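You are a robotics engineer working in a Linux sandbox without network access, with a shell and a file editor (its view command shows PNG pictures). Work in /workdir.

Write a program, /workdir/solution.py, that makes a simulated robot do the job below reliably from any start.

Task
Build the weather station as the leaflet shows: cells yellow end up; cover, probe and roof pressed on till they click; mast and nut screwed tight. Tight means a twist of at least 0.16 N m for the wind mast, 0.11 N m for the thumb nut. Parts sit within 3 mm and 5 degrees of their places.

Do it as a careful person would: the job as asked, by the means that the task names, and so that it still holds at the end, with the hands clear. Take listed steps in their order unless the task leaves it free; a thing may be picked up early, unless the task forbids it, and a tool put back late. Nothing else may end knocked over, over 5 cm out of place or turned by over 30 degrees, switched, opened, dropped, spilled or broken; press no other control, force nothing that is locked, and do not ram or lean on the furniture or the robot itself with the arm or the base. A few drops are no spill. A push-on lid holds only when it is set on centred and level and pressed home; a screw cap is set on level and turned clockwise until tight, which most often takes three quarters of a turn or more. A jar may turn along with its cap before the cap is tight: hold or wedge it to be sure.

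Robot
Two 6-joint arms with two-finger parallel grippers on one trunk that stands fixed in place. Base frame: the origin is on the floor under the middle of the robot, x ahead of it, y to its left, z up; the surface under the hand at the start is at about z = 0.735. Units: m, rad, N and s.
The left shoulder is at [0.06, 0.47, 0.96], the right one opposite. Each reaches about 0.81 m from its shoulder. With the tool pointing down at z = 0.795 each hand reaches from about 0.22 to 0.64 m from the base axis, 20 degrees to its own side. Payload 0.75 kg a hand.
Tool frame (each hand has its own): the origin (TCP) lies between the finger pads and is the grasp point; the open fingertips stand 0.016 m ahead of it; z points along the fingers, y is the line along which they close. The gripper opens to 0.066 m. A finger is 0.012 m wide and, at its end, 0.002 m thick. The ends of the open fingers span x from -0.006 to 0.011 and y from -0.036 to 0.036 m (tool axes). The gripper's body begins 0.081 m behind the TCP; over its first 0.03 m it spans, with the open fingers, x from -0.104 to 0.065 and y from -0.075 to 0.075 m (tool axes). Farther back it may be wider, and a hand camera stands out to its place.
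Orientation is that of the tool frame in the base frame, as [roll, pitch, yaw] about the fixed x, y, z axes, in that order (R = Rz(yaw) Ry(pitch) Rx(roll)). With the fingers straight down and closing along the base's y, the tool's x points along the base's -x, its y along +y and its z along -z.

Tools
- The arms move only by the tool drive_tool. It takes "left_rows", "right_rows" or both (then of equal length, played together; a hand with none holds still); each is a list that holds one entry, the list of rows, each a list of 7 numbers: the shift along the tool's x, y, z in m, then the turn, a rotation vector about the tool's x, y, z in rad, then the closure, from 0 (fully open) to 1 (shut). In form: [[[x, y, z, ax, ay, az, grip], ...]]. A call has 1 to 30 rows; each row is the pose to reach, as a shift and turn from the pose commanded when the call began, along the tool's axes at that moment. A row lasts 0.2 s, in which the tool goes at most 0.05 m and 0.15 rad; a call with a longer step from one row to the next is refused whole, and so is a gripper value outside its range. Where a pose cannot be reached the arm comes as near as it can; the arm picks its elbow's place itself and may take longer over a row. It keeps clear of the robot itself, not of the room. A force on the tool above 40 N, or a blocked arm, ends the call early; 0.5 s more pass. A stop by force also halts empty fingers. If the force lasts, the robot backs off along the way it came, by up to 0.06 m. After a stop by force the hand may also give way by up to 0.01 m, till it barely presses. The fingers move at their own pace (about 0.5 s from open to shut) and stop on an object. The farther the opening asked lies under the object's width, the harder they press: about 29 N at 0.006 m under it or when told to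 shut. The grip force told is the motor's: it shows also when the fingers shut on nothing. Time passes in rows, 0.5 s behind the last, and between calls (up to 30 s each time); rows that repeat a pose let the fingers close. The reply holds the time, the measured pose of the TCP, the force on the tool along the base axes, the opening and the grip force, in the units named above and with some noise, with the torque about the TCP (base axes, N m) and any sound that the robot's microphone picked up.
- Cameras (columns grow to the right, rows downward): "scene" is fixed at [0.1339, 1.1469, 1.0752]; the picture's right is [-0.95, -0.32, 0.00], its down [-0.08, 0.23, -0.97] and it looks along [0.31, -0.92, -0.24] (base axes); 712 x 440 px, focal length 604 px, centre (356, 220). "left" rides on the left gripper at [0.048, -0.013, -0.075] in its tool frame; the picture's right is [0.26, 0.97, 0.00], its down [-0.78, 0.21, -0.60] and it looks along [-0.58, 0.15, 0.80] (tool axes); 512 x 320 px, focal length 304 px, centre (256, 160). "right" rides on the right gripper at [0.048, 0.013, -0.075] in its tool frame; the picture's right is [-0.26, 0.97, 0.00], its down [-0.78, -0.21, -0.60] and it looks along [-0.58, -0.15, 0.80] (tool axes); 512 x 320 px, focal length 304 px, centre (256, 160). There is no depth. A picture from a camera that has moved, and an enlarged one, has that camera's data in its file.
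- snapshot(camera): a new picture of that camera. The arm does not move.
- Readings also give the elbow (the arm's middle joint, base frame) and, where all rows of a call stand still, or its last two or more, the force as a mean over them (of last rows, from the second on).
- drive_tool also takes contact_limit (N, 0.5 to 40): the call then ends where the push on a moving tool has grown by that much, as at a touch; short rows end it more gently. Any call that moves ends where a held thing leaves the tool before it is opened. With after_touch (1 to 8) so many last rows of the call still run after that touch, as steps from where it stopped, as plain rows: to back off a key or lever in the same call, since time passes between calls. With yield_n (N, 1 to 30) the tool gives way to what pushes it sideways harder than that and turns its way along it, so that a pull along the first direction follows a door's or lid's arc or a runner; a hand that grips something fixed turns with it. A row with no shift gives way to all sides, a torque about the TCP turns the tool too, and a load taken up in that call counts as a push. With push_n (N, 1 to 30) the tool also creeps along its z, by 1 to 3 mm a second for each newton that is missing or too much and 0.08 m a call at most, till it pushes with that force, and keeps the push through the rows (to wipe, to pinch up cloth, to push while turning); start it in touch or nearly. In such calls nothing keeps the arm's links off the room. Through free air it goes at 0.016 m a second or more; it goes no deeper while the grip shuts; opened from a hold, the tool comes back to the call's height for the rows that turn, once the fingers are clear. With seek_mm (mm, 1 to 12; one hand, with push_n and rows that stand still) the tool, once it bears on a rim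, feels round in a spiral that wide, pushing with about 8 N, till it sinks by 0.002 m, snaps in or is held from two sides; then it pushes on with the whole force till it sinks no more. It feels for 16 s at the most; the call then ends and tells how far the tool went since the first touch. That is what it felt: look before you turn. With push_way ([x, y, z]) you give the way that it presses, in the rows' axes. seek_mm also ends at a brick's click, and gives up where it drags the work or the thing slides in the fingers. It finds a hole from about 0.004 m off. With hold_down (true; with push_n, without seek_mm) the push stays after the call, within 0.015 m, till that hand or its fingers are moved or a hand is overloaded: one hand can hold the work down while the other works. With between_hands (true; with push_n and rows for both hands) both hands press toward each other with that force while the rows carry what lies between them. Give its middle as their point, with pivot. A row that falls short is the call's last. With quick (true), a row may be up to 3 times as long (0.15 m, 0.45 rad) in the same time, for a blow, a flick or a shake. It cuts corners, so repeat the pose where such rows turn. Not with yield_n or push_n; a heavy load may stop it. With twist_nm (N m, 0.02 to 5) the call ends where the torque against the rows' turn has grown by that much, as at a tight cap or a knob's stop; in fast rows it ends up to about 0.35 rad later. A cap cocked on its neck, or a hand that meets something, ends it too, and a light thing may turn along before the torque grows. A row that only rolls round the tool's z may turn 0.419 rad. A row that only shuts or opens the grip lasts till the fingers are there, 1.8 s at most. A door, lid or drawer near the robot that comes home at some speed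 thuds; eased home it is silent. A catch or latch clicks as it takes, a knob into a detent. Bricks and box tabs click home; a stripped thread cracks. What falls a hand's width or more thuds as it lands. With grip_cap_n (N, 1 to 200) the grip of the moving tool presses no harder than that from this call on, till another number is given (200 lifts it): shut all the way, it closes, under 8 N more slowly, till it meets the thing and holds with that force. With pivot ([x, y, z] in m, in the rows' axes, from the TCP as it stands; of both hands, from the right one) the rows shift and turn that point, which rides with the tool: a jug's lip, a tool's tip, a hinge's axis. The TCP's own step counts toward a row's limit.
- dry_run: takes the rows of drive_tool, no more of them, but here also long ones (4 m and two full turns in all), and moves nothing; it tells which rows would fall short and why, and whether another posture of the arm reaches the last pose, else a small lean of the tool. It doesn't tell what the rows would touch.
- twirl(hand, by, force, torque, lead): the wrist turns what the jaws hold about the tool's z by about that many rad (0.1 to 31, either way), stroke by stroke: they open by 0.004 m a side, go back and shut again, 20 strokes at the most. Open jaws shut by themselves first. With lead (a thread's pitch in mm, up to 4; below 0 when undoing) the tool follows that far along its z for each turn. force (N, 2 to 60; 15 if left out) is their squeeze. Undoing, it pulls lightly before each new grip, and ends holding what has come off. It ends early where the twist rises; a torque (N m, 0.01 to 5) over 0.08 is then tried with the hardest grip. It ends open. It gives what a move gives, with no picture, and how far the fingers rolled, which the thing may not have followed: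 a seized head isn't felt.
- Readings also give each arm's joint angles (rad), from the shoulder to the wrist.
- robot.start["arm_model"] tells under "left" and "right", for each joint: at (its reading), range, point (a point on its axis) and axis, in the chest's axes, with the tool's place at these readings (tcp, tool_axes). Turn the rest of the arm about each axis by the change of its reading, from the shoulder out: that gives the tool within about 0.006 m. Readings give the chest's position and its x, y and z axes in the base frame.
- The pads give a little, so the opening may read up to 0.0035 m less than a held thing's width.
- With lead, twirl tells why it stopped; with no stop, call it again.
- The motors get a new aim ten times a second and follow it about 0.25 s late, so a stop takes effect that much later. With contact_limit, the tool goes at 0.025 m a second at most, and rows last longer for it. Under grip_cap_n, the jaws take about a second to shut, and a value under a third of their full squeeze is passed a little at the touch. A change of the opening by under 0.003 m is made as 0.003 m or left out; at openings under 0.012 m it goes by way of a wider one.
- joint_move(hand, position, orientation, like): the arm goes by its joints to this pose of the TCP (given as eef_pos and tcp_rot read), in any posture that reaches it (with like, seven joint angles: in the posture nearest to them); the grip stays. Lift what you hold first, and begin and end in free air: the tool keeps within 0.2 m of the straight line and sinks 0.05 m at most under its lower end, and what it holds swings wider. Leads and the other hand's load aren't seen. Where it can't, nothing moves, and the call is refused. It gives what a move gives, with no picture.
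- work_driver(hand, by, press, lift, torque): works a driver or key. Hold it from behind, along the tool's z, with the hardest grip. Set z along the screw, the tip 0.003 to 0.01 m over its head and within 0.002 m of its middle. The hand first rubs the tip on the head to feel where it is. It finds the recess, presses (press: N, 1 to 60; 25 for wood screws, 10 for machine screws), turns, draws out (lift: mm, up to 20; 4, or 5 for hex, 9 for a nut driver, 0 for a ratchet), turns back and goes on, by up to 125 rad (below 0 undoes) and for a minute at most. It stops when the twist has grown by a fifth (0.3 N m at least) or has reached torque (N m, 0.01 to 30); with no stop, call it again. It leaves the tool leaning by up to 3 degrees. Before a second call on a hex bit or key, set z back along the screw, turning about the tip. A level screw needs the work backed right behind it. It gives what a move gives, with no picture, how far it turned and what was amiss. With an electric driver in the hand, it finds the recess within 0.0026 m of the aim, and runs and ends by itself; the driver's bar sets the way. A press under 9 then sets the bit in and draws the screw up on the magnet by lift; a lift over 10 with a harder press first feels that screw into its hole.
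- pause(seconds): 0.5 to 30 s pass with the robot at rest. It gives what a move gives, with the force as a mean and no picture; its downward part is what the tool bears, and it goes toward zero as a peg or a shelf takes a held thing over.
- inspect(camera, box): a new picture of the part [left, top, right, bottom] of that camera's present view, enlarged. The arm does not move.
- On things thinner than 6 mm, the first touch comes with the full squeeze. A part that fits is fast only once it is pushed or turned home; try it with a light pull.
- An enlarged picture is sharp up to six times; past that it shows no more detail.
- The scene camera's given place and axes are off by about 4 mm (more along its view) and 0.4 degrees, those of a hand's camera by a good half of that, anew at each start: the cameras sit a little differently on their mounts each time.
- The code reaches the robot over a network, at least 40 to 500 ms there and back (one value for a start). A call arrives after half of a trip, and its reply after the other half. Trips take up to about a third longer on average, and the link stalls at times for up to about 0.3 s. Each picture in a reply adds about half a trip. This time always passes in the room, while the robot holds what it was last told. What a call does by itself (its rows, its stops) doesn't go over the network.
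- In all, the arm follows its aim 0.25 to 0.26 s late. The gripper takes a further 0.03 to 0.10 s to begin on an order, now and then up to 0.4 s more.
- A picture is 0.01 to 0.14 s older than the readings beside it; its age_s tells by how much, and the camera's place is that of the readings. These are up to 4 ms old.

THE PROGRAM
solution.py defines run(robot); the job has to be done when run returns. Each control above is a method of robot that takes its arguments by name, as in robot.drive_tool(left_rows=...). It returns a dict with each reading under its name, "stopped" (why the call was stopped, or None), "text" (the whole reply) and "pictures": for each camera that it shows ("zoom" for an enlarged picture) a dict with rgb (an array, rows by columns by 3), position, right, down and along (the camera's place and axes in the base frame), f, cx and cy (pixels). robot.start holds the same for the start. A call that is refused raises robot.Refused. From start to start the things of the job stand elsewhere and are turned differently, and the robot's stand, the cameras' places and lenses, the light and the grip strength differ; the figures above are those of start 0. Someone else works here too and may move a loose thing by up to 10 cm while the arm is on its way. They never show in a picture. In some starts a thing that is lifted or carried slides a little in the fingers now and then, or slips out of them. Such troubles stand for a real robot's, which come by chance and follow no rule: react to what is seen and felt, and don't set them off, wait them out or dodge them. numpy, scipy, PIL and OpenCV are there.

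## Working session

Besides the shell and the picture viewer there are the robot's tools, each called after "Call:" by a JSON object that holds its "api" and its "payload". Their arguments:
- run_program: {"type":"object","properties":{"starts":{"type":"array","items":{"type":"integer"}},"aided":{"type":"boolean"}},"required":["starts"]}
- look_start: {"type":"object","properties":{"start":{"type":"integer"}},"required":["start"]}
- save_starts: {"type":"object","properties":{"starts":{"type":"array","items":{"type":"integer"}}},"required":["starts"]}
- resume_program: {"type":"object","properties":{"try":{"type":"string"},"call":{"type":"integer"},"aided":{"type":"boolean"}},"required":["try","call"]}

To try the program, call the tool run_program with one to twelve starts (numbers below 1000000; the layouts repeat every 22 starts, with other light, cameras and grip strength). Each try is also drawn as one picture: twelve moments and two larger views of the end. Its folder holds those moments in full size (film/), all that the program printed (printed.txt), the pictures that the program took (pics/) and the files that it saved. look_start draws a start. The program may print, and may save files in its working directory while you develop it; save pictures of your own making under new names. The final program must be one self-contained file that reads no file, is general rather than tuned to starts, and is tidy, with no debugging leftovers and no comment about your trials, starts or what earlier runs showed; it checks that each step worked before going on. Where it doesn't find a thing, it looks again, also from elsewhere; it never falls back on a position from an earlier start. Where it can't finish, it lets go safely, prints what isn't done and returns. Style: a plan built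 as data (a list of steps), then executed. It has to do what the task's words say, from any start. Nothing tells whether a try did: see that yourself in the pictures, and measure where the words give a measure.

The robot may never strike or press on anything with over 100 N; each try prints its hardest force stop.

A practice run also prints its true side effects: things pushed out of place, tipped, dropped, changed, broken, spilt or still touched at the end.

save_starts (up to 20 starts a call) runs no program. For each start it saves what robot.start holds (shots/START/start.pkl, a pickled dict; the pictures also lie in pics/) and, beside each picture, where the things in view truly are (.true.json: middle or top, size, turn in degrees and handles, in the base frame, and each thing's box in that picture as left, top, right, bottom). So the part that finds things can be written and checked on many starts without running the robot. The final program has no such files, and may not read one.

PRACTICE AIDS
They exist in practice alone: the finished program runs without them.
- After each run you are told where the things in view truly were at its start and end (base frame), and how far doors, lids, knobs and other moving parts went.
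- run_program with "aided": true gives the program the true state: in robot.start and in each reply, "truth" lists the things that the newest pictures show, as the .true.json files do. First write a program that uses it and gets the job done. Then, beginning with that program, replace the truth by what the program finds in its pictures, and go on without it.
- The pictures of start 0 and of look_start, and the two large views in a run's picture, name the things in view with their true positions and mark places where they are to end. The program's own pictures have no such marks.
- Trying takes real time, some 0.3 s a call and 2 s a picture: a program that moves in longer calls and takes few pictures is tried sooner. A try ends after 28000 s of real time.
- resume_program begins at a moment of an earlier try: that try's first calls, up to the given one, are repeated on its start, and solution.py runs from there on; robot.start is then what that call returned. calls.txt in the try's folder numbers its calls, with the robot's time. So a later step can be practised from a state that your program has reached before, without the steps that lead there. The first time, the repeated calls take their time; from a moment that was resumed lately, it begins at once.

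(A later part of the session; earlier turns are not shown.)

```bash
cd /workdir && cat src/e_search.py; cat dev/harness.py dev/x_common.py dev/t_parts.py dev/build.py dev/log.py; ls dev runs
```

```text
# ------------------------------------------------------------ finding things

VOXEL = 3 * MM
TABLE_AREA = np.array([[0.20, -0.57], [0.80, 0.72]])
# The ways a part may rest: (tip about x, tip about y, yaw steps, degrees that they span).
UPRIGHT, UPSIDE_DOWN = (0, 0, 1, 360), (180, 0, 1, 360)
RESTS = {
    "cell": [UPRIGHT, (0, 90, 16, 360), UPSIDE_DOWN],
    "cover": [(90, 0, 12, 180), (0, 90, 12, 180), (0, 0, 12, 180)],
    "probe": [UPRIGHT, (0, 90, 16, 180)],
    "louvre": [UPRIGHT, UPSIDE_DOWN],
    "roof": [UPRIGHT, (160, 0, 6, 360)],
    "tube": [UPRIGHT, (0, 90, 12, 180)],
    "funnel": [UPRIGHT, (0, 59, 12, 360), UPSIDE_DOWN],
    "mast": [UPRIGHT, (0, 94, 48, 360)],
    "rotor": [(0, 0, 12, 120), (180, 0, 12, 120)],
    "ring": [UPRIGHT, (0, 40, 6, 360), (0, 90, 4, 180)],
    "vane": [(0, 0, 48, 360), (80, 0, 48, 360), (-80, 0, 48, 360)],
    "nut": [UPRIGHT, (0, 90, 8, 360), UPSIDE_DOWN],
}


def resting(kind, rotation, place):
    """The pose in which a part, turned so, has its middle over `place` and its lowest point at its height."""
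    shape = SHAPES[kind]
    middle = rotation @ shape.middle
    return pose(np.asarray(place) - [middle[0], middle[1], (shape.points @ rotation[2]).min()], rotation)


def gather_votes(views, colours, area, heights):
    """For each colour, how much of it the views show at each voxel: arrays by z, y and x."""
    size = tuple(int(n) for n in (area[1] - area[0]) / VOXEL)
    total = np.zeros((len(heights), size[1], size[0], len(colours) + 1), np.float32)
    for view in views:
        rgb = cv2.GaussianBlur(view.rgb, (0, 0), 0.7) * view.gain
        layers = np.dstack([likeness(rgb, c) * view.free for c in colours] + [view.free]).astype(np.float32)
        lens = np.array([[view.f, 0, view.centre[0] - 0.5], [0, view.f, view.centre[1] - 0.5], [0, 0, 1]])
        for k, z in enumerate(heights):
            M = lens @ inv(view.T)[:3] @ [[VOXEL, 0, area[0, 0]], [0, VOXEL, area[0, 1]], [0, 0, z], [0, 0, 1]]
            depth = (M[2, 0] * np.arange(size[0]) + M[2, 1] * np.arange(size[1])[:, None] + M[2, 2])[..., None]
            weight = np.where(depth > 0.05, 0.09 / (0.03 + depth ** 2), 0).astype(np.float32)
            total[k] += weight * cv2.warpPerspective(layers, M, size, flags=cv2.INTER_LINEAR | cv2.WARP_INVERSE_MAP)
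    return {c: total[..., k] / (total[..., -1] + 0.2) for k, c in enumerate(colours)}


@functools.cache
def stencils(kind):
    """For each way of resting: its rotation, and weighted voxels in and around the part."""
    shape, found, chance = SHAPES[kind], [], np.random.default_rng(0)
    low, high = shape.points.min(0) - 9 * MM, shape.points.max(0) + 9 * MM
    cloud = chance.uniform(low, high, (30000, 3))
    gap, groups = shape.distance(cloud), []
    colours = sorted({p.colour for p in shape.solids} - {"steel"})
    for colour in colours:
        own = np.min([p.distance(cloud) for p in shape.solids if p.colour == colour], 0)
        groups += [(colour, cloud[own < 0.2 * MM][:120 // len(colours)], 1 / len(colours)),
                   (colour, cloud[(gap > 4 * MM) & (own < 9 * MM)][:200 // len(colours)], -1 / len(colours))]
    for about_x, about_y, steps, span in RESTS[kind]:
        for yaw in np.arange(steps) * span / steps:
            R = rot_z(yaw * DEG) @ rot_y(about_y * DEG) @ rot_x(about_x * DEG)
            entries = []
            for colour, points, weight in groups:
                cells = np.round(apply(resting(kind, R, (0, 0, -VOXEL / 2)), points) / VOXEL).astype(int)
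                cells = cells[(cells[:, 2] >= 0) & (cells[:, 2] < 25)]
                entries += [(colour, cell, weight / len(cells)) for cell in cells]
            found.append((R, entries))
    return found


def likely_poses(kind, votes, area, mat, count):
    """The poses on the mat or the table at which the votes look most like this part."""
    pad, found = 36, []
    colours = {p.colour for p in SHAPES[kind].solids} - {"steel"}
    padded = {c: np.pad(votes[c], ((0, 0), (pad, pad), (pad, pad))) for c in colours}
    rows, columns = next(iter(votes.values())).shape[1:]
    places = np.dstack(np.meshgrid(np.arange(columns), np.arange(rows))) * VOXEL + area[0]
    off_mat = mat.shape.distance(apply(inv(mat.T), np.dstack([places, np.full((rows, columns), mat.middle[2])])))
    for lift, allowed in ((0, off_mat > -4 * MM), (3, off_mat < 15 * MM)):
        seeds = np.any([votes[c][lift:lift + 16].max(0) > 0.4 for c in colours], 0)
        v, u = np.nonzero(allowed & ndimage.maximum_filter(seeds, 1 + 2 * int(SHAPES[kind].radius / 3 / VOXEL)))
        index = np.ravel_multi_index((lift, v + pad, u + pad), next(iter(padded.values())).shape)
        for R, entries in stencils(kind) if len(index) else ():
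            score = np.zeros(len(index), np.float32)
            for colour, (x, y, z), weight in entries:
                score += weight * padded[colour].ravel()[index + (z * (rows + 2 * pad) + y) * (columns + 2 * pad) + x]
            for _ in range(count):
                best = np.argmax(score)
                ground = mat.T[2, 3] - MAT_THICKNESS + lift * VOXEL
                found.append((float(score[best]), resting(kind, R, np.r_[places[v[best], u[best]], ground])))
                score[np.hypot(v - v[best], u - u[best]) < 7] = -1
    spots = []
    for score, T in sorted(found, key=lambda item: -item[0]):
        thing = Thing(kind, T)
        spot = next((s for s in spots if norm((s[0].middle - thing.middle)[:2]) < 22 * MM), None)
        if score > 0.12 and spot is None and len(spots) < count:
            spots.append([thing])
        elif score > 0.12 and spot and len(spot) < 4 and all(norm(t.T[2] - T[2]) > 0.002 or
                                                             t.T[:3, 0] @ T[:3, 0] + t.T[:3, 2] @ T[:3, 2] < 0.3 for t in spot):
            spot.append(thing)
    guesses = [thing for spot in spots for thing in spot]
    if kind in ("probe", "mast"):
        guesses.append(Thing(kind, mat.T @ pose(np.array(HOMES[kind][1]) * MM)))
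    return guesses


def heights_over_ground(points, mat):
    local = apply(inv(mat.T), points)
    on_mat = (np.abs(local[..., :2]) < mat.shape.points[:, :2].max(0)).all(-1)
    return local[..., 2] + np.where(on_mat, 0, MAT_THICKNESS)


def at_home(thing, mat):
    """Whether a part stands in its holder."""
    return thing.kind in HOMES and lean(thing.T) < 15 * DEG \
        and norm(apply(inv(mat.T), thing.T[:3, 3]) - np.array(HOMES[thing.kind][1]) * MM) < 8 * MM


def on_edge(thing, mat):
    """Whether a part lies across the mat's edge."""
    return np.ptp(heights_over_ground(apply(thing.T, thing.shape.points) * [1, 1, 0], mat)) > 0.8 * MAT_THICKNESS


def resting_belief(thing, mat, shift):
    """A prior for a part that rests where it was last thought to be, give or take `shift`."""
    tip = 0.2 if on_edge(thing, mat) or 0.15 < abs(thing.T[2, 2]) < 0.99 or thing.kind == "vane" else 0.03
    return belief(thing, (shift, shift, 3 * MM), (tip, tip, 0.2))


def grounded_belief(thing, mat):
    """A prior for a part that has been fitted roughly; one that seems to rest squarely is first set so."""
    up = thing.T[2, :3]
    square = np.eye(3)[np.argmax(np.abs(up))] * np.sign(up[np.argmax(np.abs(up))])
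    if thing.kind != "cover" and abs(square[2]) < 0.5:
        square = unit(up * [1, 1, 0])
    if on_edge(thing, mat) or thing.kind == "vane" or at_home(thing, mat) or square @ up < math.cos(3.5 * DEG):
        return resting_belief(thing, mat, 2 * MM)
    thing.T = turned(thing.T, swing(thing.T[:3, :3] @ square, UP), thing.middle)
    thing.T[2, 3] -= heights_over_ground(apply(thing.T, thing.shape.points), mat).min()
    return belief(thing, (2 * MM, 2 * MM, 0.8 * MM), (0.003, 0.003, 0.1))


def best_views(thing, views, count):
    """The views that show most of a thing."""
    points = apply(thing.T, thing.shape.skin[::max(1, len(thing.shape.skin) // 60)])
    worth = [view.shows(view.project(points)).mean() ** 2 * view.f / view.depth(thing.middle)
             if view.depth(thing.middle) > 0.05 else 0 for view in views]
    return [views[i] for i in np.argsort(worth)[::-1][:count] if worth[i] > 0.15 * max(worth)]


def colouring(thing, views, scene, unseen=0.0):
    """How well the pixels that a thing would cover have its colours, from 0 to 1."""
    shares = {}
    for view in views:
        eye, around = view.eye, in_line(view.eye, thing, scene)
        corners = view.project(apply(thing.T, thing.shape.points))
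        pixels = np.dstack(np.meshgrid(*np.linspace(corners.min(0), corners.max(0), 22).T)).reshape(-1, 2)
        pixels = pixels[view.shows(pixels)]
        if len(pixels) == 0:
            continue
        pieces, rays = [(p, thing.T) for p in thing.shape.solids] + around, view.rays(pixels)
        entries = np.array([p.entry((eye - T[:3, 3]) @ T[:3, :3], rays @ T[:3, :3]) for p, T in pieces])
        front, rgb = np.where(np.isfinite(entries.min(0)), entries.argmin(0), -1), view.colours(pixels[None])[0]
        for k, piece in enumerate(thing.shape.solids):
            if piece.colour != "steel":
                shares.setdefault(piece.colour, []).extend(likeness(rgb[front == k], piece.colour))
    means = [np.mean(share) for share in shares.values() if len(share) > 8]
    return float(np.prod(means)) ** (1 / len(means)) if means else unseen


def openness(cover, views):
    """Above zero if the cover's foot looks open or its head looks shut; None if neither end shows."""
    grid = np.array(list(itertools.product(np.linspace(-17, 17, 9), np.linspace(-8, 8, 5)))) * MM
    signs = []
    for view, (sign, z) in itertools.product(views, ((1, 0.0), (-1, cover.shape.height))):
        points = apply(cover.T, np.c_[grid, np.full(len(grid), z)])
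        facing, pixels = -sign * unit(view.T[:3, 3] - points.mean(0)) @ cover.T[:3, 2], view.project(points)
        if facing > 0.25 and view.shows(pixels).all():
            rgb = view.colours(pixels[None])[0]
            if np.median(rgb[:, 2] - rgb[:, 0]) > 5:
                signs.append(sign * math.log(78 / np.percentile(rgb[:, 2], 30)))
    return float(np.mean(signs)) if signs else None


def turn_over(thing):
    """Swaps a part's two ends."""
    thing.T = turned(thing.T, math.pi * thing.T[:3, 1], thing.middle)


def overlap(a, b):
    """How deep two things reach into each other."""
    if norm(a.middle - b.middle) > a.shape.radius + b.shape.radius:
        return 0.0
    return max(-x.shape.distance(apply(inv(x.T) @ y.T, np.vstack([y.shape.skin, y.shape.middle]))).min()
               for x, y in ((a, b), (b, a)))


def clear_votes(votes, corner, thing):
    """Takes away the votes on, over and under a known thing."""
    taken = np.zeros(next(iter(votes.values())).shape[1:], np.uint8)
    for piece in thing.shape.solids:
        cells = np.round((apply(thing.T, piece.points)[:, :2] - corner) / VOXEL).astype(np.int32)
        cv2.fillConvexPoly(taken, cv2.convexHull(cells), 1)
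    for volume in votes.values():
        volume[:, ndimage.maximum_filter(taken, 11 if thing.kind == "leaflet" else 3) > 0] = 0


def rate(thing, views, mat, scene):
    """Fits a guess at a resting part to the views; returns how believable it is, from 0 to 1."""
    views = best_views(thing, views, 7)
    if len(views) < 2 or colouring(thing, views, scene) < 0.2:
        return 0.0
    reaches = (12, 10, 8)[:3 if thing.kind in ("cover", "funnel") else 0] + (6, 4, 2.5, 1.5, 1)
    support, _ = fit({thing: resting_belief(thing, mat, 8 * MM)}, views, scene, reaches)[thing]
    gap = 0 if at_home(thing, mat) else heights_over_ground(apply(thing.T, thing.shape.skin), mat).min()
    usual = 0.8 if thing.T[2, 2] < -0.5 else 1.0
    return usual * support * colouring(thing, views, scene) / (1 + (gap / (7 * MM)) ** 2)


def search(wanted, views, mat, scene, area=TABLE_AREA):
    """Looks for loose parts, given as {kind: number}, that are not among the things of the scene."""
    colours = sorted({p.colour for kind in wanted for p in SHAPES[kind].solids} - {"steel"})
    heights = mat.T[2, 3] - MAT_THICKNESS + VOXEL * (0.5 + np.arange(28))
    votes = gather_votes(views, colours, area, heights)
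    found = []
    for least in (0.55, 0.38, 0.18):
        known = scene + found
        solid = [thing for thing in known if thing.kind not in HOLDERS]
        for thing in solid:
            clear_votes(votes, area[0], thing)
        missing = {kind: number - sum(t.kind == kind for t in found) for kind, number in wanted.items()}
        guesses = [thing for kind, number in missing.items() if number
                   for thing in likely_poses(kind, votes, area, mat, number + 2)]
        for rating, _, thing in sorted(((rate(t, views, mat, known), k, t) for k, t in enumerate(guesses)), reverse=True):
            if rating > least and missing[thing.kind] and all(overlap(thing, other) < 4 * MM for other in solid):
                missing[thing.kind] -= 1
                thing.rating = rating
                found.append(thing)
                solid.append(thing)
    return found


def balance(views, table):
    """The gains that give the mat, which fills most of the work area, its usual colour."""
    area = np.array(list(itertools.product(np.linspace(0.44, 0.68, 25), np.linspace(-0.35, 0.45, 80), [table])))
    pixels = [view.project(area)[view.shows(view.project(area))] for view in views]
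    rgb = np.vstack([view.colours(p[None])[0] / view.gain for view, p in zip(views, pixels) if len(p)])
    usual = np.median(rgb, 0)
    for _ in range(4):
        usual = np.median(rgb[np.linalg.norm(rgb - usual, axis=1) < 0.25 * norm(usual)], 0)
    return (np.array([134, 95, 62]) / usual).astype(np.float32)


def find_board(views, table):
    """Finds the mat, and the base on it."""
    votes = gather_votes(views, ["mat"], TABLE_AREA, [table + MAT_THICKNESS])["mat"][0]
    labels, count = ndimage.label(ndimage.binary_opening(votes > 0.5, iterations=3))
    if count == 0:
        raise Trouble("the mat is nowhere to be seen")
    cells = np.argwhere(labels == 1 + np.argmax(np.bincount(labels.ravel())[1:]))[:, ::-1]
    corners = cv2.boxPoints(cv2.minAreaRect(cells.astype(np.float32))) * VOXEL + TABLE_AREA[0]
    along = max(corners[1] - corners[0], corners[2] - corners[1], key=norm)
    R = rot_z(heading(along * -np.sign(along[1])))
    mat = Thing("mat", pose(np.r_[corners.mean(0), table + MAT_THICKNESS] - R @ SHAPES["mat"].middle * [1, 1, 0], R))
    fit({mat: belief(mat, 10 * MM, 0.02)}, views, (), (14, 9, 5, 3, 2))
    rated = []
    for yaw in (0, math.pi):
        base = Thing("base", mat.T @ pose(rotation=rot_z(yaw)))
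        near = best_views(base, views, 16)
        rated.append((fit({base: belief(base, 10 * MM, 0.02)}, near, (), (12, 8, 5, 3, 2, 1))[base][0], yaw, base))
    support, _, base = max(rated)
    if support < 0.5:
        raise Trouble("the station's base is nowhere to be seen")
    return mat, base


# ==== dev harness
import pickle,base64,time,sys,zlib,traceback
from PIL import Image
np.set_printoptions(suppress=True,precision=2,linewidth=200)
WANT=dict(cell=2,cover=1,probe=1,louvre=4,roof=1,tube=1,funnel=1,mast=1,rotor=1,ring=1,vane=1,nut=1)
class Proxy:
    def __init__(s,robot,n=0): s._r=robot;s.n=n;s.clock=0;s.start=robot.start;s.Refused=robot.Refused;s.log=open('log.txt','w',buffering=1)
    def __getattr__(s,name):
        f=getattr(s._r,name)
        def call(**k):
            s.n+=1;r=f(**k);s.clock=r.get('clock',s.clock)
            if name not in('snapshot','inspect'):
                extra=[l for l in r['text'].split('\n') if not l.startswith(('clock','left_','right_','chest','left joints','right joints','stops so far'))]
                o={a:b for a,b in k.items() if not a.endswith('_rows')}
                if extra or r.get('stopped'): say(f'  [{s.n}] {o}',r.get('stopped'),' | '.join(extra)[:400])
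            return r
        return call
PX=None
def say(*a):
    t=' '.join(f'{x:.2f}' if isinstance(x,float) else str(x) for x in a)
    if PX: PX.log.write(t+'\n')
    else: print(t)
note=say
def mm(v): return np.round(np.asarray(v)*1e3,1)
def d6(A,B): d=difference(A,B);return f'{mm(d[:3])}mm {np.round(d[3:]/DEG,1)}deg'
def state(b):
    ths=[b.mat,b.base]+b.fixtures+b.built+b.loose
    ix=lambda t:None if t is None else ths.index(t)
    return dict(things=[(t.kind,t.T,{k:v for k,v in t.__dict__.items() if k not in('kind','T','shape')}) for t in ths],fix=[ix(t) for t in b.fixtures],built=[ix(t) for t in b.built],loose=[ix(t) for t in b.loose],
      arms=[{k:(ix(v) if k=='load' else v) for k,v in a.__dict__.items() if k not in('robot','other','engaged')} for a in b.arms],n=PX.n if PX else 0)
def restore(s,robot,cls=None):
    cls=cls or globals().get('Builder',Bench);b=cls.__new__(cls);ths=[Thing(k,T) for k,T,_ in s['things']]
    for t,(_,_,e) in zip(ths,s['things']): t.__dict__.update(e)
    b.mat,b.base=ths[:2];b.fixtures,b.built,b.loose=[[ths[i] for i in s[k]] for k in('fix','built','loose')];b.chance=np.random.default_rng(0);b.arms=[]
    for d in s['arms']:
        a=Arm.__new__(Arm);a.clicked=a.adrift=False;a.engaged=None;a.__dict__.update(d);a.robot=robot;a.load=None if d['load'] is None else ths[d['load']];b.arms.append(a)
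    b.arms[0].other,b.arms[1].other=b.arms[::-1];b.placed=None;b.fast=b.upset=b.stale=False;b.surveyed=True;b.mishaps=(Trouble,robot.Refused) if robot else Trouble
    return b
def checkpoint(b,tag=''):
    pickle.dump(state(b),open(f'ck{PX.n}.pkl','wb'));say(f'== checkpoint {PX.n} {tag} real={time.time()-T0:.0f} cpu={time.process_time():.0f} sim={PX.clock:.0f}')
T0=time.time()
def overlay(v,ths,scene,g=.65):
    im=(255*(np.clip(v.rgb*v.gain,0,255)/255.)**g).astype(np.uint8)
    for th in ths:
        if v.depth(th.middle)<.03:continue
        P,N,I=outline(v,th,in_line(v.eye,th,scene),70 if th.kind!='base' else 300)
        for u in v.project(P): cv2.circle(im,(int(u[0]*16-8),int(u[1]*16-8)),14,(0,255,0) if th is ths[0] else (255,0,255),-1,shift=4)
    return im
def keep(tag,views,ths,scene):
    ims=[cv2.resize(overlay(v,ths,scene),(640,400),interpolation=cv2.INTER_AREA) for v in views]
    Image.fromarray(np.hstack(ims)).save(f'o{PX.n:04d}_{tag}.jpg',quality=88)
    pickle.dump(([(cv2.imencode('.png',v.rgb)[1],v.f,v.centre,v.T,np.packbits(v.free),v.gain) for v in views],[(t.kind,t.T,round(t.shape.solids[0].points[:,1].min()*2e3) if t.kind=='hand' else None) for t in ths+[t for t in scene if t not in ths]],len(ths)),open(f'o{PX.n:04d}_{tag}.pkl','wb'))
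def begin(robot):
    global PX
    if CK:
        s=pickle.loads(zlib.decompress(base64.b64decode(CK)));PX=Proxy(robot,s['n']);b=restore(s,PX)
        for a in b.arms:
            old=a.read;a.take(robot.start);say('resumed',a.name,d6(old,a.read),mm(a.width))
            if not a.load: a.rebase()
        return b
    PX=Proxy(robot);return Builder(PX)
MOTION=[];WAYS=[]
_play=Arm.play
def _logged(self,aims):
    r=_play(self,aims)
    with open('motion.pkl','ab') as f:pickle.dump((PX.n,self.name,self.shoulder,self.aim,self.read,self.force,self.torque,self.width),f)
    return r
Arm.play=_logged
import os
START=int(os.getcwd().split('start')[-1]) if 'start' in os.getcwd() else -1
_stock=Bench.take_stock
def _kept_stock(self,wanted):
    _stock(self,wanted);checkpoint(self,'stock')
Bench.take_stock=_kept_stock
def drive(robot,steps):
    b=begin(robot)
    try:
        for step in steps:
            say('#### step',PLAN.index(step),step.part)
            if not b.carry_out(step): say('GAVE UP',step.part);print('GAVE UP',step.part);break
            checkpoint(b,'done '+step.part)
        else: say('ALL DONE');print('ALL DONE')
        b.withdraw(step)
    except Exception: say(traceback.format_exc());print(traceback.format_exc()[-600:])
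SUB={0:[0,1,2,3],11:[0,1,2,9,10],2:[3,4,5,6,7,8],13:[2,9,10,11],7:[11,12,13,14,15],16:[11,12,13,14,15],18:[0,1,9,10],14:[0,1,2]}
def run(robot): drive(robot,[PLAN[k] for k in SUB.get(START,range(16))])
# usage: build.py tail.py [checkpoint.pkl]   |  build.py final
import sys,glob,base64,zlib
s=''.join(open(f).read() for f in sorted(glob.glob('src/*.py')))
if sys.argv[1]!='final':
    ck=base64.b64encode(zlib.compress(open(sys.argv[2],'rb').read())).decode() if len(sys.argv)>2 else ''
    s+=open('dev/harness.py').read()+open('dev/x_common.py').read()+f'CK={ck!r}\n'+open(sys.argv[1]).read()
compile(s,'solution.py','exec');open('solution.py','w').write(s);print(len(s.splitlines()),'lines')
# log.py RUN START [from-pattern [to-pattern]] : compact log
import sys,re,glob
t=open(glob.glob(f'runs/{sys.argv[1]}_start{sys.argv[2]}/log.txt')[0]).read()
if len(sys.argv)>3 and sys.argv[3]:t=t[t.index(sys.argv[3]):]
if len(sys.argv)>4 and sys.argv[4] in t[1:]:t=t[:t.index(sys.argv[4],1)]
out=[];sw=0;low=[];st=[]
def flush():
    global sw,low,st
    if sw:out[-1]+=f' [{sw} swoops]'
    if low:out.append('   low '+' '.join(low[:3]+['..']+low[-6:] if len(low)>10 else low))
    if st:out.append('   strokes '+' '.join(st))
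    sw=0;low=[];st=[]
for l in t.split('\n'):
    l=re.sub(r'(\d\.\d\d)\d+',r'\1',l);l=re.sub(r'Style\(.*?roll=(\S+), span=(\S+),.*?along=(\S+),.*?\)',r'r\1 s\2 a\3',l);l=re.sub(r' +',' ',l).replace('[ ','[').replace(' ]',']')
    if l.startswith(' swoop'):sw+=1
    elif l.startswith(' low'):m=re.match(r' low (\[.*?\]) (\S+) f (\S+)',l);low.append(f'{m[1]}{float(m[2]):.1f}/{float(m[3]):.0f}N')
    elif l.startswith(' stroke'):st.append(l.split()[1])
    else:flush() if out else 0;out.append(l[:190])
print('\n'.join(out))
dev:
build.py
cal.py
col.py
crop.py
dbg.py
dbg2.py
det.py
e1.py
e2.py
e3.py
e4.py
e5.py
f0.pkl
f1.pkl
f11.pkl
f14.pkl
f16.pkl
f18.pkl
f2.pkl
f7.pkl
fing.py
fit1.py
found.py
fr.py
fr2.py
grip.py
harness.py
kin.py
lib.py
lib0.py
lint.py
log.py
mot.py
ortho.py
own.py
plan.py
sfm.py
shapefit.py
sheet.py
show.py
sub.py
t_a.py
t_exp.py
t_parts.py
t_stock.py
v0.pkl
v1.pkl
v11.pkl
v14.pkl
v16.pkl
v18.pkl
v2.pkl
v7.pkl
why.py
x_common.py

runs:
002_start0
003_start0
004_start0
004_start1
005_start0
006_start0
007_start1
008_start0
008_start11
008_start14
008_start16
008_start18
008_start2
008_start7
009_start1
009_start7
010_start1
011_start1
012_start1
013_start1
013_start3
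014_start3
015_start3
016_start3
017_start3
018_start3
019_start3
020_start3
021_start3
022_start3
023_start3
024_start3
025_start3
026_start3
027_start3
028_start3
029_start0
029_start11
029_start13
029_start14
029_start16
029_start18
029_start2
029_start7
```

```bash
cd /workdir && python3 dev/log.py 029 0 | cut -c1-170; echo =========; python3 dev/log.py 029 11 | cut -c1-170
```

```text
#### step 0 cell
stock 16 {} [('cell', np.float64(0.49))]
== checkpoint 87 stock real=222 cpu=31 sim=122
examine cell (0.75, 116) 0.59 [-0.9 0.7 -0.]mm [-0.1 0.8 -5.1]deg [608.9 105.5 768.8] 0.03
hold left 28.00 r0 s14 aNone 0.55 direct
pre (0.85, 63) 0.69 [-0.2 -0.1 0.2]mm [-0. -0. 0.]deg [5 swoops]
shut 13.00 14 [-1. 0.8 -0.1]mm [0.2 0.3 -0.1]deg
 track (0.82, 207) base [-0.2 0.2 0.5]mm [0.1 0.1 0.2]deg host [-0.2 0.2 0.5]mm [0.1 0.1 0.2]deg
measure (0.80, 135) 0.58 (0.83, 211) [148, 139.5, 138.57] in hand [-0.8 1. -0.4]mm [-0.3 0.8 0.4]deg open False [3 swoops]
aligned True [-0.4 -0.4 36.1]
   low [0.1 0.]33.9/0N [0.5 -0.2]32.2/0N [0.5 -0.1]30.5/0N .. [0.9 -0.7]17.1/0N [0.4 -1.3]9.0/0N [0.8 -1.]3.6/0N [0.4 -1.2]1.7/0N [0.5 -1.4]0.4/0N [0.7 -1.4]0.3/0N
lowered True False [1. 0.2 0.3]
 track (0.71, 153) base [-0.4 -0.7 0.1]mm [-0.1 0. -0.2]deg host [-0.4 -0.7 0.1]mm [-0.1 0. -0.2]deg
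check cell 0.77 [0.77 0.7 0.31 0. 0. 0.01 0.01] [1.2 -0.6 0.7] 0.56
== checkpoint 135 done cell real=412 cpu=40 sim=282
#### step 1 cell
examine cell (0.95, 153) 0.82 [-1.4 -1.2 2.6]mm [-0.2 0.8 8.1]deg [580.2 550.9 770.1] 0.08
hold left 10.00 r0 s14 aNone 0.06 direct
pre (0.78, 54) 0.56 [-0.1 -0.2 -0.2]mm [0. -0.1 0.]deg [2 swoops]
shut 12.70 14 [0.8 -0.1 0.3]mm [0.2 -0.2 -0.1]deg
 track (0.80, 242) base [-0.1 -0.2 0.5]mm [0. -0. 0.1]deg host [-0.1 -0.2 0.5]mm [0. -0. 0.1]deg
measure (0.89, 136) 0.63 (0.75, 225) [140, 130.20, 131.13] in hand [-1.6 0.2 0.7]mm [0.4 -0.3 0.2]deg open False [4 swoops]
aligned True [0. 0.9 36.9]
   low [-0.7 0.3]35.0/0N [-0.8 0.1]33.4/0N [-0.6 -0.3]32.8/0N .. [-0.5 -0.]5.1/0N [-1.1 -0.1]3.0/0N [-0.3 -0.]2.2/0N [-0.3 -0.]2.1/0N [-0.8 -0.1]0.0/1N [-0.6 -0.3]-0.1/1N
lowered True False [0.3 0.2 -0.1]
 track (0.74, 199) base [-0.8 0.6 -0.]mm [0.1 -0. -0.3]deg host [-0.8 0.6 -0.]mm [0.1 -0. -0.3]deg
check cell 0.82 [0.82 0.76 0.44 0. 0.01 0. 0.] [0.3 0. 1.1] 0.88
== checkpoint 185 done cell real=594 cpu=48 sim=408
#### step 2 cover
examine cover (0.67, 111) 0.63 [-2.3 -1. 3.6]mm [-0.7 -3.8 -0.7]deg [544.5 617.1 756.8] 90.50
openness -0.20
hold left 42.00 r0 s46.6 a27.5 2.81 direct
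pre (1.0, 52) 0.97 [0.3 -1. -2.4]mm [-0.2 0.2 0.]deg [2 swoops]
shut 45.80 46.60 [-0.1 0.8 -0.6]mm [0.1 -0.1 0.1]deg
 track (0.84, 123) base [0.7 -0.3 -0.1]mm [-0.1 -0. -0.1]deg host [0.7 -0.3 -0.1]mm [-0.1 -0. -0.1]deg
measure (0.76, 89) 0.68 (0.82, 137) [77, 72.54, 80.91] in hand [2. -0.4 3.2]mm [1. -2.4 -0.8]deg open None [2 swoops]
aligned True [-0.4 0.5 53.4]
   low [-0.7 -0.7]51.3/0N [-0.9 -0.7]50.4/0N [-0.9 -0.7]50.4/0N .. [-1.1 0.2]1.7/0N [-0.8 -0.4]1.5/0N [-0.9 -0.1]1.4/1N [-0.9 -0.4]1.3/3N [-0.6 -0.3]1.0/5N [-0.7 -0.3]0.8
 [227] {} None heard: snap
   low [-1.1 0.]-0.2/10N
lowered True True [-0.5 -0.9 -0.2]
 track (0.80, 100) base [-0.4 0.3 -0.]mm [0.1 0. -0.]deg host [-0.4 0.3 -0.]mm [0.1 0. -0.]deg
check cover 0.72 [0.72 0.69 0.68 0.22 0.2 0.19 0.09 0.08] [0.1 1.1 1.6] 0.74
== checkpoint 239 done cover real=791 cpu=52 sim=545
#### step 3 probe
examine probe (0.98, 95) 0.95 [-2.1 -1.1 2.3]mm [-0.3 0.4 1.8]deg [626.8 366.2 788.] 0.16
hold left 10.00 r0 s13.6 aNone 0.12 direct
pre (0.91, 34) 0.87 [-0.2 0.3 -0.]mm [-0.1 -0. 0.]deg [3 swoops]
shut 12.60 13.60 [0.4 0.3 -0.]mm [-0. -0.1 0.4]deg
 track (0.80, 182) base [1.3 0.4 0.7]mm [-0.2 0.1 0.5]deg host [1.3 0.4 0.7]mm [-0.2 0.1 0.5]deg
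measure (0.82, 107) 0.76 (0.80, 181) [110, 99.51, 102.30] in hand [-0.1 0.4 0.4]mm [-0.3 -0.4 0.2]deg open False [7 swoops]
aligned True [-0.5 0.5 13.5]
   low [-0.7 -0.4]11.5/0N [-0.7 -0.6]9.8/0N [-0.3 -0.9]9.2/0N .. [-0.2 -1.1]8.2/3N [0. -1.]8.1/6N [-0.3 -0.2]5.2/8N [-0.2 -0.2]4.8/8N [-0. 0.1]3.8/11N [-0. 0.1]3.8/11N
 [279] {} None heard: snap
   low [-0.9 1.2]-0.4/14N
lowered True True [-1.7 -0.5 -0.4]
 track (0.64, 128) base [-0.8 0.8 0.2]mm [-0. -0. -0.4]deg host [-0.8 0.8 0.2]mm [-0. -0. -0.4]deg
check probe 0.91 [0.91 0.85 0.86] [1. -0.4 0.9] 1.77
== checkpoint 290 done probe real=1073 cpu=55 sim=666
ALL DONE

=========
#### step 0 cell
stock 16 {} [('cell', np.float64(0.4)), ('funnel', np.float64(0.33)), ('cell', np.float64(0.25))]
== checkpoint 87 stock real=238 cpu=33 sim=130
examine cell (0.85, 135) 0.73 [-1.1 -0.1 -0.1]mm [0.4 2.5 10.6]deg [630.6 331.9 769.1] 0.02
hold left 28.00 r0 s14 aNone 0.31 direct
pre (0.56, 39) 0.47 [-0.2 -0.1 0.]mm [-0.1 0. 0.]deg [3 swoops]
shut 12.90 14 [-0.1 1. -0.5]mm [0.2 0.3 -0.2]deg
 track (0.76, 200) base [-0.3 0.8 -0.2]mm [-0. -0.1 -0.]deg host [-0.3 0.8 -0.2]mm [-0. -0.1 -0.]deg
measure (0.91, 150) 0.66 (0.77, 203) [146, 134.85, 133.92] in hand [0.8 0.2 -1.6]mm [0.1 0.2 -0.]deg open False [5 swoops]
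aligned True [0. 0.7 34.4]
   low [0.9 -0.8]34.3/0N [1.3 -1.]34.2/1N [1.2 -1.]34.2/3N [-0.2 -0.2]34.1/5N [-1.4 0.4]33.6/7N
lowered False False [-0.4 -0.8 33.6]
 track (0.79, 189) base [0.2 0.1 -0.]mm [0. -0.1 -0.1]deg host [0.2 0.1 -0.]mm [0. -0.1 -0.1]deg
measure (0.91, 165) 0.66 (0.85, 201) [163, 151.59, 151.59] in hand [-3.3 0.6 1.3]mm [-0.4 -5.1 0.3]deg open False [2 swoops]
aligned True [0.1 -0.5 35.4]
   low [-0.4 0.2]33.8/0N [0.5 -0.2]34.1/0N [-0.3 0.2]30.7/1N .. [-1.1 1.]6.8/1N [-1.1 1.]6.5/1N [-0.8 1.]4.5/2N [-0.8 0.8]3.6/2N [-0.1 0.6]0.6/2N [-0. 0.5]0.6/2N
lowered True False [-0.4 -0.3 0.6]
 track (0.87, 174) base [0.5 -1.4 -0.3]mm [0. -0. 0.]deg host [0.5 -1.4 -0.3]mm [0. -0. 0.]deg
check cell 0.53 [0.53 0.42 0.01 0.01 0. 0. 0.] [0.2 -0.2 0.2] 0.21
== checkpoint 163 done cell real=597 cpu=43 sim=353
#### step 1 cell
examine cell (0.81, 124) 0.40 [-0.8 0.1 -1.1]mm [0. 1. 1.4]deg [430.6 306.5 759.3] 0.40
hold left 35.00 r0 s14 aNone 0.38 direct
pre (0.84, 58) 0.58 [-0.2 -0.5 0.3]mm [0. 0. -0.]deg [5 swoops]
shut 12.90 14 [0.6 0.6 -0.9]mm [-0. 0.1 0.2]deg
 track (0.84, 356) base [-0.8 0.8 0.9]mm [-0. 0.1 -0.1]deg host [-0.8 0.8 0.9]mm [-0. 0.1 -0.1]deg
measure (0.84, 139) 0.59 (0.85, 359) [134, 126.48, 124.62] in hand [0.2 -0.9 -1.2]mm [0. 0.1 -0.7]deg open False [5 swoops]
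aligned True [-0.4 -0.3 36.1]
   low [-0.9 -0.2]33.0/0N [0.1 -0.8]31.9/0N [-0. -0.9]31.1/0N .. [-0.9 -0.6]23.8/0N [-0.2 -1.1]16.8/0N [-0.6 -1.]9.3/0N [0.1 -0.8]2.3/0N [0.4 -0.7]0.4/0N [0.6 -1.]0.1/0N
lowered True False [0.6 0.5 0.1]
 track (0.75, 186) base [0.2 -0.9 -0.1]mm [0.1 -0. 0.]deg host [0.2 -0.9 -0.1]mm [0.1 -0. 0.]deg
check cell 0.46 [0.34 0.46 0.02 0.01 0.01 0. 0.] [-0.2 -0.4 0.9] 0.49
== checkpoint 209 done cell real=764 cpu=50 sim=467
#### step 2 cover
examine cover (0.80, 131) 0.77 [0.3 -1.4 -0.7]mm [3.2 -0.8 1.]deg [728.1 421.5 760.6] 89.79
openness 0.39
hold left -56.00 r0 s55 a27.5 2.40 [0.38 0.53 0.75]
pre (0.5, 41) 0.47 [-0.1 0.7 -1.1]mm [-0.1 0.1 0.1]deg [2 swoops]
shut 54.00 55 [-0.3 1. -0.3]mm [0.2 0.1 0.2]deg [2 swoops]
   low [0.3 -0.1]3.7/0N [0.7 0.1]2.3/0N [1.1 0.3]2.1/0N [1.7 0.9]-0.1/1N [1.7 1.4]-0.7/1N [1.8 1.4]-0.7/2N
down [-1.1 -1.7 0.7]mm [-0.2 0.1 -0.2]deg
examine cover (0.62, 103) 0.59 [1. -2.8 1.1]mm [-0.2 0.1 0.5]deg [412.1 529.2 750.1] 90.03
openness 0.53
hold left 61.00 r0 s46.6 aNone 0.30 direct
pre (0.98, 50) 0.93 [-0.5 0.1 1.4]mm [0. -0. -0.]deg [2 swoops]
shut 45.60 46.60 [0.6 -0.2 0.3]mm [0.1 -0.2 0.2]deg
 track (0.75, 86) base [-0.2 1. -0.1]mm [-0. 0. -0.2]deg host [-0.2 1. -0.1]mm [-0. 0. -0.2]deg
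measure (0.94, 103) 0.82 (0.79, 88) [104, 97.65, 96.72] in hand [-0.4 0.6 0.2]mm [-2.7 0. -1.6]deg open None [3 swoops]
aligned True [-0.3 -0.4 54.6]
   low [0.4 0.4]53.6/0N [0.2 0.5]52.3/0N [-0.3 0.6]49.9/0N .. [-2.6 -0.3]-0.1/3N [-1.1 -0.8]-0.6/2N [-1. -1.]-0.6/3N [-0.8 -0.9]-0.6/4N [-0.8 -1.]-0.7/7N [-0.7 -1.1]-0.9/
 [277] {} None heard: snap
   low [-1.2 -0.5]-1.7/13N
lowered True True [0.2 -1.3 -1.7]
 track (0.84, 101) base [0.6 -0.4 0.]mm [0. -0. 0.1]deg host [0.6 -0.4 0.]mm [0. -0. 0.1]deg
check cover 0.68 [0.68 0.63 0.6 0.2 0.17 0.17 0.08 0.05] [0.3 0.6 0.7] 0.90
== checkpoint 288 done cover real=1041 cpu=55 sim=654
#### step 9 tube
examine tube (0.99, 140) 0.93 [-0.4 0.7 -0.9]mm [-0.1 0.1 6.2]deg [492.3 -115.4 779.7] 0.13
hold right 28.00 r0 s34 aNone 0.28 direct
pre (1.0, 53) 0.92 [-0.6 -0.1 0.2]mm [-0.1 0. -0.]deg [3 swoops]
shut 32.70 34 [-0.9 0.2 -0.7]mm [-0.1 0. 0.1]deg
 track (0.72, 130) base [0.4 -0.2 0.]mm [0. -0. 0.]deg host [0.4 -0.2 0.]mm [0. -0. 0.]deg
measure (0.79, 106) 0.76 (0.72, 129) [109, 101.37, 86.49] in hand [-0.3 -0.1 0.1]mm [-1. -0.2 -1.3]deg open False [3 swoops]
aligned True [0.4 -0.2 21.1]
   low [-0.8 -0.6]18.1/0N [-0.5 -0.3]16.2/0N [-0.7 -0.1]13.2/0N [-0.3 0.3]8.5/0N [-0.6 0.2]3.2/0N [-0.8 -0.]0.9/0N [0.2 0.5]0.5/0N
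lowered True False [-0.1 0.1 0.5]
 track (0.75, 132) base [0.2 0.7 -0.]mm [0. 0.1 -0.1]deg host [0.2 0.7 -0.]mm [0. 0.1 -0.1]deg
check tube 0.66 [0.66 0.62 0.4 0.41] [0.1 0.3 0.1] 0.61
== checkpoint 331 done tube real=1190 cpu=59 sim=774
#### step 10 funnel
examine funnel (0.39, 64) 0.23 [-1.5 0.8 2.2]mm [-0.8 7.5 -6.9]deg [539.1 -414.9 755.7] 59.36
TROUBLE funnel the funnel is not where it was
stock 12 {} [('funnel', np.float64(0.36))]
== checkpoint 420 stock real=1335 cpu=73 sim=920
examine funnel (0.53, 85) 0.31 [-0.7 2.2 1.3]mm [2.3 10. -3.7]deg [541.2 -414.7 753.] 61.82
hold right 35.00 r0 s52 aNone 0.25 direct
pre (0.63, 45) 0.35 [-0.9 -0.3 0.1]mm [0. -0. -0.]deg [4 swoops]
shut 49.80 52 [-0.5 1.4 0.6]mm [0. 0.3 -0.1]deg
 track (0.70, 92) base [0.2 -0.5 0.6]mm [-0. -0.1 -0.]deg host [-0.1 -0.6 0.5]mm [-0.2 -0.3 -0.1]deg
measure (0.60, 102) 0.50 (0.69, 64) [105, 101.37, 100.44] in hand [-2.1 0.5 -0.6]mm [-2.8 -2.8 1.9]deg open False [5 swoops]
aligned True [0.1 0.6 14.6]
   low [0.7 -0.7]12.6/0N [0. -0.8]10.1/0N [-0.7 -1.7]3.9/0N [0. -1.2]0.3/0N [0.5 -0.5]-1.0/0N [0.6 -0.3]-1.2/0N
lowered True False [0.3 -0.1 -1.2]
 track (0.78, 127) base [-0.6 1. -0.]mm [-0.1 0. 0.]deg host [-0.6 0.7 0.1]mm [-0.1 -0.3 0.1]deg
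check funnel 0.59 [0.59 0.54 0.2] [0.3 -0.5 -1.1] 0.11
== checkpoint 464 done funnel real=1509 cpu=77 sim=1055
ALL DONE
```

```bash
cd /workdir && python3 dev/log.py 029 2 | cut -c1-170
```

```text
#### step 3 probe
stock 16 {} [('rotor', np.float64(0.48)), ('cell', np.float64(0.47)), ('cell', np.float64(0.3))]
== checkpoint 87 stock real=238 cpu=33 sim=139
examine probe (0.98, 90) 0.93 [0.5 -1.4 -1.1]mm [-0.3 0.1 -6.]deg [623.7 321.7 785.1] 0.19
hold left 10.00 r0 s13.6 aNone 0.15 direct
pre (0.94, 34) 0.88 [-0.1 0.5 0.4]mm [-0. 0. -0.]deg [6 swoops]
shut 12.70 13.60 [-1. -0.1 0.8]mm [0. 0.1 0.]deg
 track (0.71, 168) base [-0.6 0.4 -0.5]mm [-0. -0. -0.1]deg host [-0.6 0.4 -0.5]mm [-0. -0. -0.1]deg
measure (0.84, 96) 0.68 (0.67, 159) [97, 65.10, 80.91] in hand [1.4 0.9 -1.6]mm [0. -0.1 -0.2]deg open False [3 swoops]
aligned True [0.3 0.4 13.8]
   low [0.3 -0.4]11.8/0N [-0.3 -0.2]9.0/0N [-0.2 -0.2]8.8/0N .. [0.1 -0.6]6.9/5N [0.1 -0.9]5.9/5N [0.1 -0.9]5.7/5N [0.2 -0.8]5.3/7N [0.1 -0.8]4.3/10N [0.1 -0.9]4.3/11N
 [128] {} None heard: snap
   low [-2. 0.]0.0/14N
lowered True True [0.3 -1.6 0.]
 track (0.83, 137) base [0.7 -1.6 -0.5]mm [-0.1 -0. -0.1]deg host [0.7 -1.6 -0.5]mm [-0.1 -0. -0.1]deg
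check probe 0.78 [0.78 0.69 0.78] [0.3 0.1 0.3] 2.29
== checkpoint 138 done probe real=530 cpu=37 sim=305
#### step 4 louvre
examine louvre (0.27, 57) 0.21 [-1.1 -2.6 -0.8]mm [7.2 2.1 -3.6]deg [428.2 194.4 751.7] 8.49
TROUBLE louvre the louvre is not where it was
stock 15 {} [('rotor', np.float64(0.46)), ('cell', np.float64(0.42)), ('cell', np.float64(0.3))]
== checkpoint 229 stock real=702 cpu=55 sim=470
examine louvre (0.75, 163) 0.58 [-1.2 -2.2 -4.8]mm [-2.2 0.1 1.8]deg [428. 195.8 748.7] 0.02
hold left 0.00 r0 s52 aNone 0.03 direct
pre (0.91, 93) 0.73 [0.8 1.1 2.4]mm [0. -0.1 -0.]deg [2 swoops]
shut 50.90 52 [-0.1 0.3 0.8]mm [-0.1 -0.1 0.1]deg
 track (0.74, 104) base [-2.1 1.9 0.9]mm [0.1 -0.2 0.3]deg host [-2.4 2.5 1.1]mm [0.3 -1.3 0.3]deg
measure (0.90, 224) 0.75 (0.81, 56) [232, 215.76, 212.04] in hand [-1.4 0.9 -1.8]mm [0.5 -1.1 -0.3]deg open False [3 swoops]
aligned True [0.3 -0.6 66.]
   low [-0. -0.1]63.8/0N [-0. -0.2]60.9/0N [-0.4 -0.3]58.3/0N .. [1. -0.9]15.5/0N [1.4 -1.2]10.7/0N [1.5 -1.1]4.9/0N [1.4 -1.1]2.9/0N [1.6 -1.3]1.5/0N [1.6 -1.3]1.4/0N
lowered True False [1.7 -0.1 1.4]
 track (0.51, 122) base [1.5 -1.2 -0.2]mm [-0. -0.1 0.3]deg host [0.8 -0.6 -0.2]mm [-0.1 -0.8 0.3]deg
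check louvre 0.71 [0.71 0.66 0.3 0.08 0.08 0.03 0.03 0.03] [0.2 0.2 0.5] 1.83
== checkpoint 278 done louvre real=911 cpu=61 sim=610
#### step 5 louvre
examine louvre (1.0, 216) 0.77 [-0.2 1.1 -1.2]mm [-2. -0.6 2.3]deg [429. 302.1 751.1] 0.04
hold left 10.00 r0 s52 aNone 0.07 direct
pre (0.98, 97) 0.84 [0.1 -2.1 0.6]mm [-0. 0. -0.]deg [4 swoops]
shut 50.20 52 [-0.9 1. 0.4]mm [-0. 0.2 0.5]deg
 track (0.86, 137) base [-0. 0.7 1.1]mm [0.2 -0.1 -0.2]deg host [0.3 0.8 1.4]mm [0.7 -0.6 -0.2]deg
measure (0.65, 149) 0.49 (0.95, 131) [216, 201.81, 200.88] in hand [0.4 1.7 -0.3]mm [-1.1 -0.2 -0.3]deg open False [6 swoops]
aligned True [0. -0. 53.4]
   low [-0.1 -0.]52.1/0N [-0.1 -0.]49.7/0N [-0.1 0.1]46.9/0N .. [0.5 -0.6]14.1/0N [0.9 -0.4]8.1/0N [1. -0.7]3.6/0N [1.2 -0.5]1.2/0N [1.2 -0.2]0.0/0N [1.2 -0.2]0.0/0N
lowered True False [1. -1.1 0.1]
 track (0.64, 185) base [2.1 -1.2 -0.5]mm [0. -0.2 -0.]deg host [1.4 -1.5 -0.6]mm [-0.2 -0.6 -0.1]deg
check louvre 0.69 [0.69 0.64 0.21 0.04 0. 0. 0.02 0.01] [0.4 -1.6 0.2] 2.99
== checkpoint 326 done louvre real=1102 cpu=71 sim=733
#### step 6 louvre
examine louvre (0.74, 157) 0.56 [-0.9 -2.1 -4.2]mm [-2.5 0. 3.6]deg [389.1 116.6 748.5] 1.10
hold left 0.00 r0 s52 aNone 0.03 direct
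pre (0.76, 82) 0.63 [0.6 0.1 2.]mm [-0. -0. -0.]deg [2 swoops]
shut 50.90 52 [0.9 -1. -0.5]mm [-0.1 0.2 -0.]deg
 track (0.72, 166) base [-1.7 0.1 1.]mm [0.1 0.1 -0.3]deg host [-1.6 0.7 1.4]mm [0.8 0.1 -0.2]deg
measure (0.86, 205) 0.65 (0.58, 101) [219, 79.05, 204.60] in hand [0.3 -1.6 -2.2]mm [1.4 0.6 -0.3]deg open False [4 swoops]
aligned True [-0.4 -0. 39.]
   low [-0.2 -0.1]36.3/0N [-0.3 -0.2]34.2/0N [0.3 0.4]32.5/0N .. [0.9 0.4]15.8/0N [0.8 0.3]7.6/0N [1.2 0.5]2.8/0N [0.7 0.5]1.1/0N [1.4 0.3]-0.2/0N [1.5 0.3]-0.5/0N
lowered True False [0.2 -0.6 -0.5]
 track (0.65, 138) base [0.1 -1.7 0.9]mm [-0.1 0.2 -0.3]deg host [-0.1 -1.9 0.2]mm [-0.4 0.3 -0.2]deg
check louvre 0.78 [0.78 0.72 0.1 0.03 0.01 0.01 0.] [-0.1 0.1 -2.1] 3.06
== checkpoint 371 done louvre real=1288 cpu=79 sim=857
#### step 7 louvre
examine louvre (0.98, 212) 0.75 [0.6 1. -1.3]mm [-4.5 -1.7 3.7]deg [384.8 423.4 750.7] 0.12
hold left 10.00 r0 s52 aNone 0.22 direct
pre (0.98, 106) 0.80 [0.9 -2. 0.5]mm [-0. -0. -0.]deg [2 swoops]
shut 50.50 52 [-0.5 -0.1 -0.5]mm [-0.1 0.1 0.1]deg
 track (0.62, 154) base [-0.1 1.3 -0.]mm [0.2 0. -0.1]deg host [-0. 2.6 -0.2]mm [0.6 0.1 -0.]deg
measure (0.75, 166) 0.57 (0.75, 141) [194, 179.49, 181.35] in hand [0.1 1.9 -0.2]mm [-1.6 -0.6 0.6]deg open False [8 swoops]
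aligned True [0.6 0.5 26.2]
   low [-0.1 -0.2]23.9/0N [-0.6 0.4]21.4/0N [0.5 -0.1]21.1/0N [0.1 0.4]16.0/1N [0. 0.8]9.0/0N [-0.1 1.1]4.0/0N [0. 1.3]2.0/0N [-0.2 1.1]1.2/0N [0.1 0.8]1.1/0N
lowered True False [0.6 -0.5 1.2]
 track (0.68, 147) base [-1.7 -1.3 -0.2]mm [0. -0.1 -0.2]deg host [-1.2 -1.3 -0.2]mm [-0.5 -0.1 -0.3]deg
check louvre 0.74 [0.74 0.68 0.03 0.03 0.01] [1.6 0.9 -0.8] 3.04
== checkpoint 419 done louvre real=1490 cpu=86 sim=985
#### step 8 roof
examine roof (0.94, 154) 0.84 [1.7 -0.4 -2.6]mm [0.7 -1.1 0.1]deg [656.9 548.3 748.9] 15.21
hold left 20.00 r0 s52 aNone 1.64 direct
pre (0.98, 67) 0.89 [-0.9 0.5 0.8]mm [0. 0. -0.]deg [3 swoops]
shut 50.70 52 [-0.7 -0.6 0.2]mm [0.2 0.2 -0.1]deg
 track (0.63, 128) base [1.5 -1.7 0.]mm [-0. -0.3 0.2]deg host [1.7 -1.1 -0.1]mm [0.4 -0.4 0.1]deg
measure (0.74, 152) 0.66 (0.68, 110) [150, 141.36, 137.64] in hand [-1.2 0. -0.6]mm [-0.8 0.3 -0.]deg open False [4 swoops]
aligned True [0.4 -0. 11.1]
   low [-1. 0.3]9.3/0N [-1.3 0.1]7.0/0N [-0.5 0.1]6.6/0N .. [-0.3 1.]0.5/0N [0.5 0.2]0.2/1N [0.3 0.4]-0.0/3N [0.2 0.4]-0.2/5N [0.2 0.2]-0.5/7N [0.1 0.2]-0.8/10N
 [455] {} None heard: snap
   low [0.7 1.2]-2.0/13N
lowered True True [-0.5 -0.2 -2.]
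 track (0.73, 116) base [-0.1 1.2 0.2]mm [0.2 0.1 0.6]deg host [-2.3 0.6 0.9]mm [0. 0.2 0.7]deg
check roof 0.67 [0.67 0.59 0.02] [-0.5 2.3 -3.2] 0.32
== checkpoint 464 done roof real=1676 cpu=93 sim=1101
ALL DONE
```

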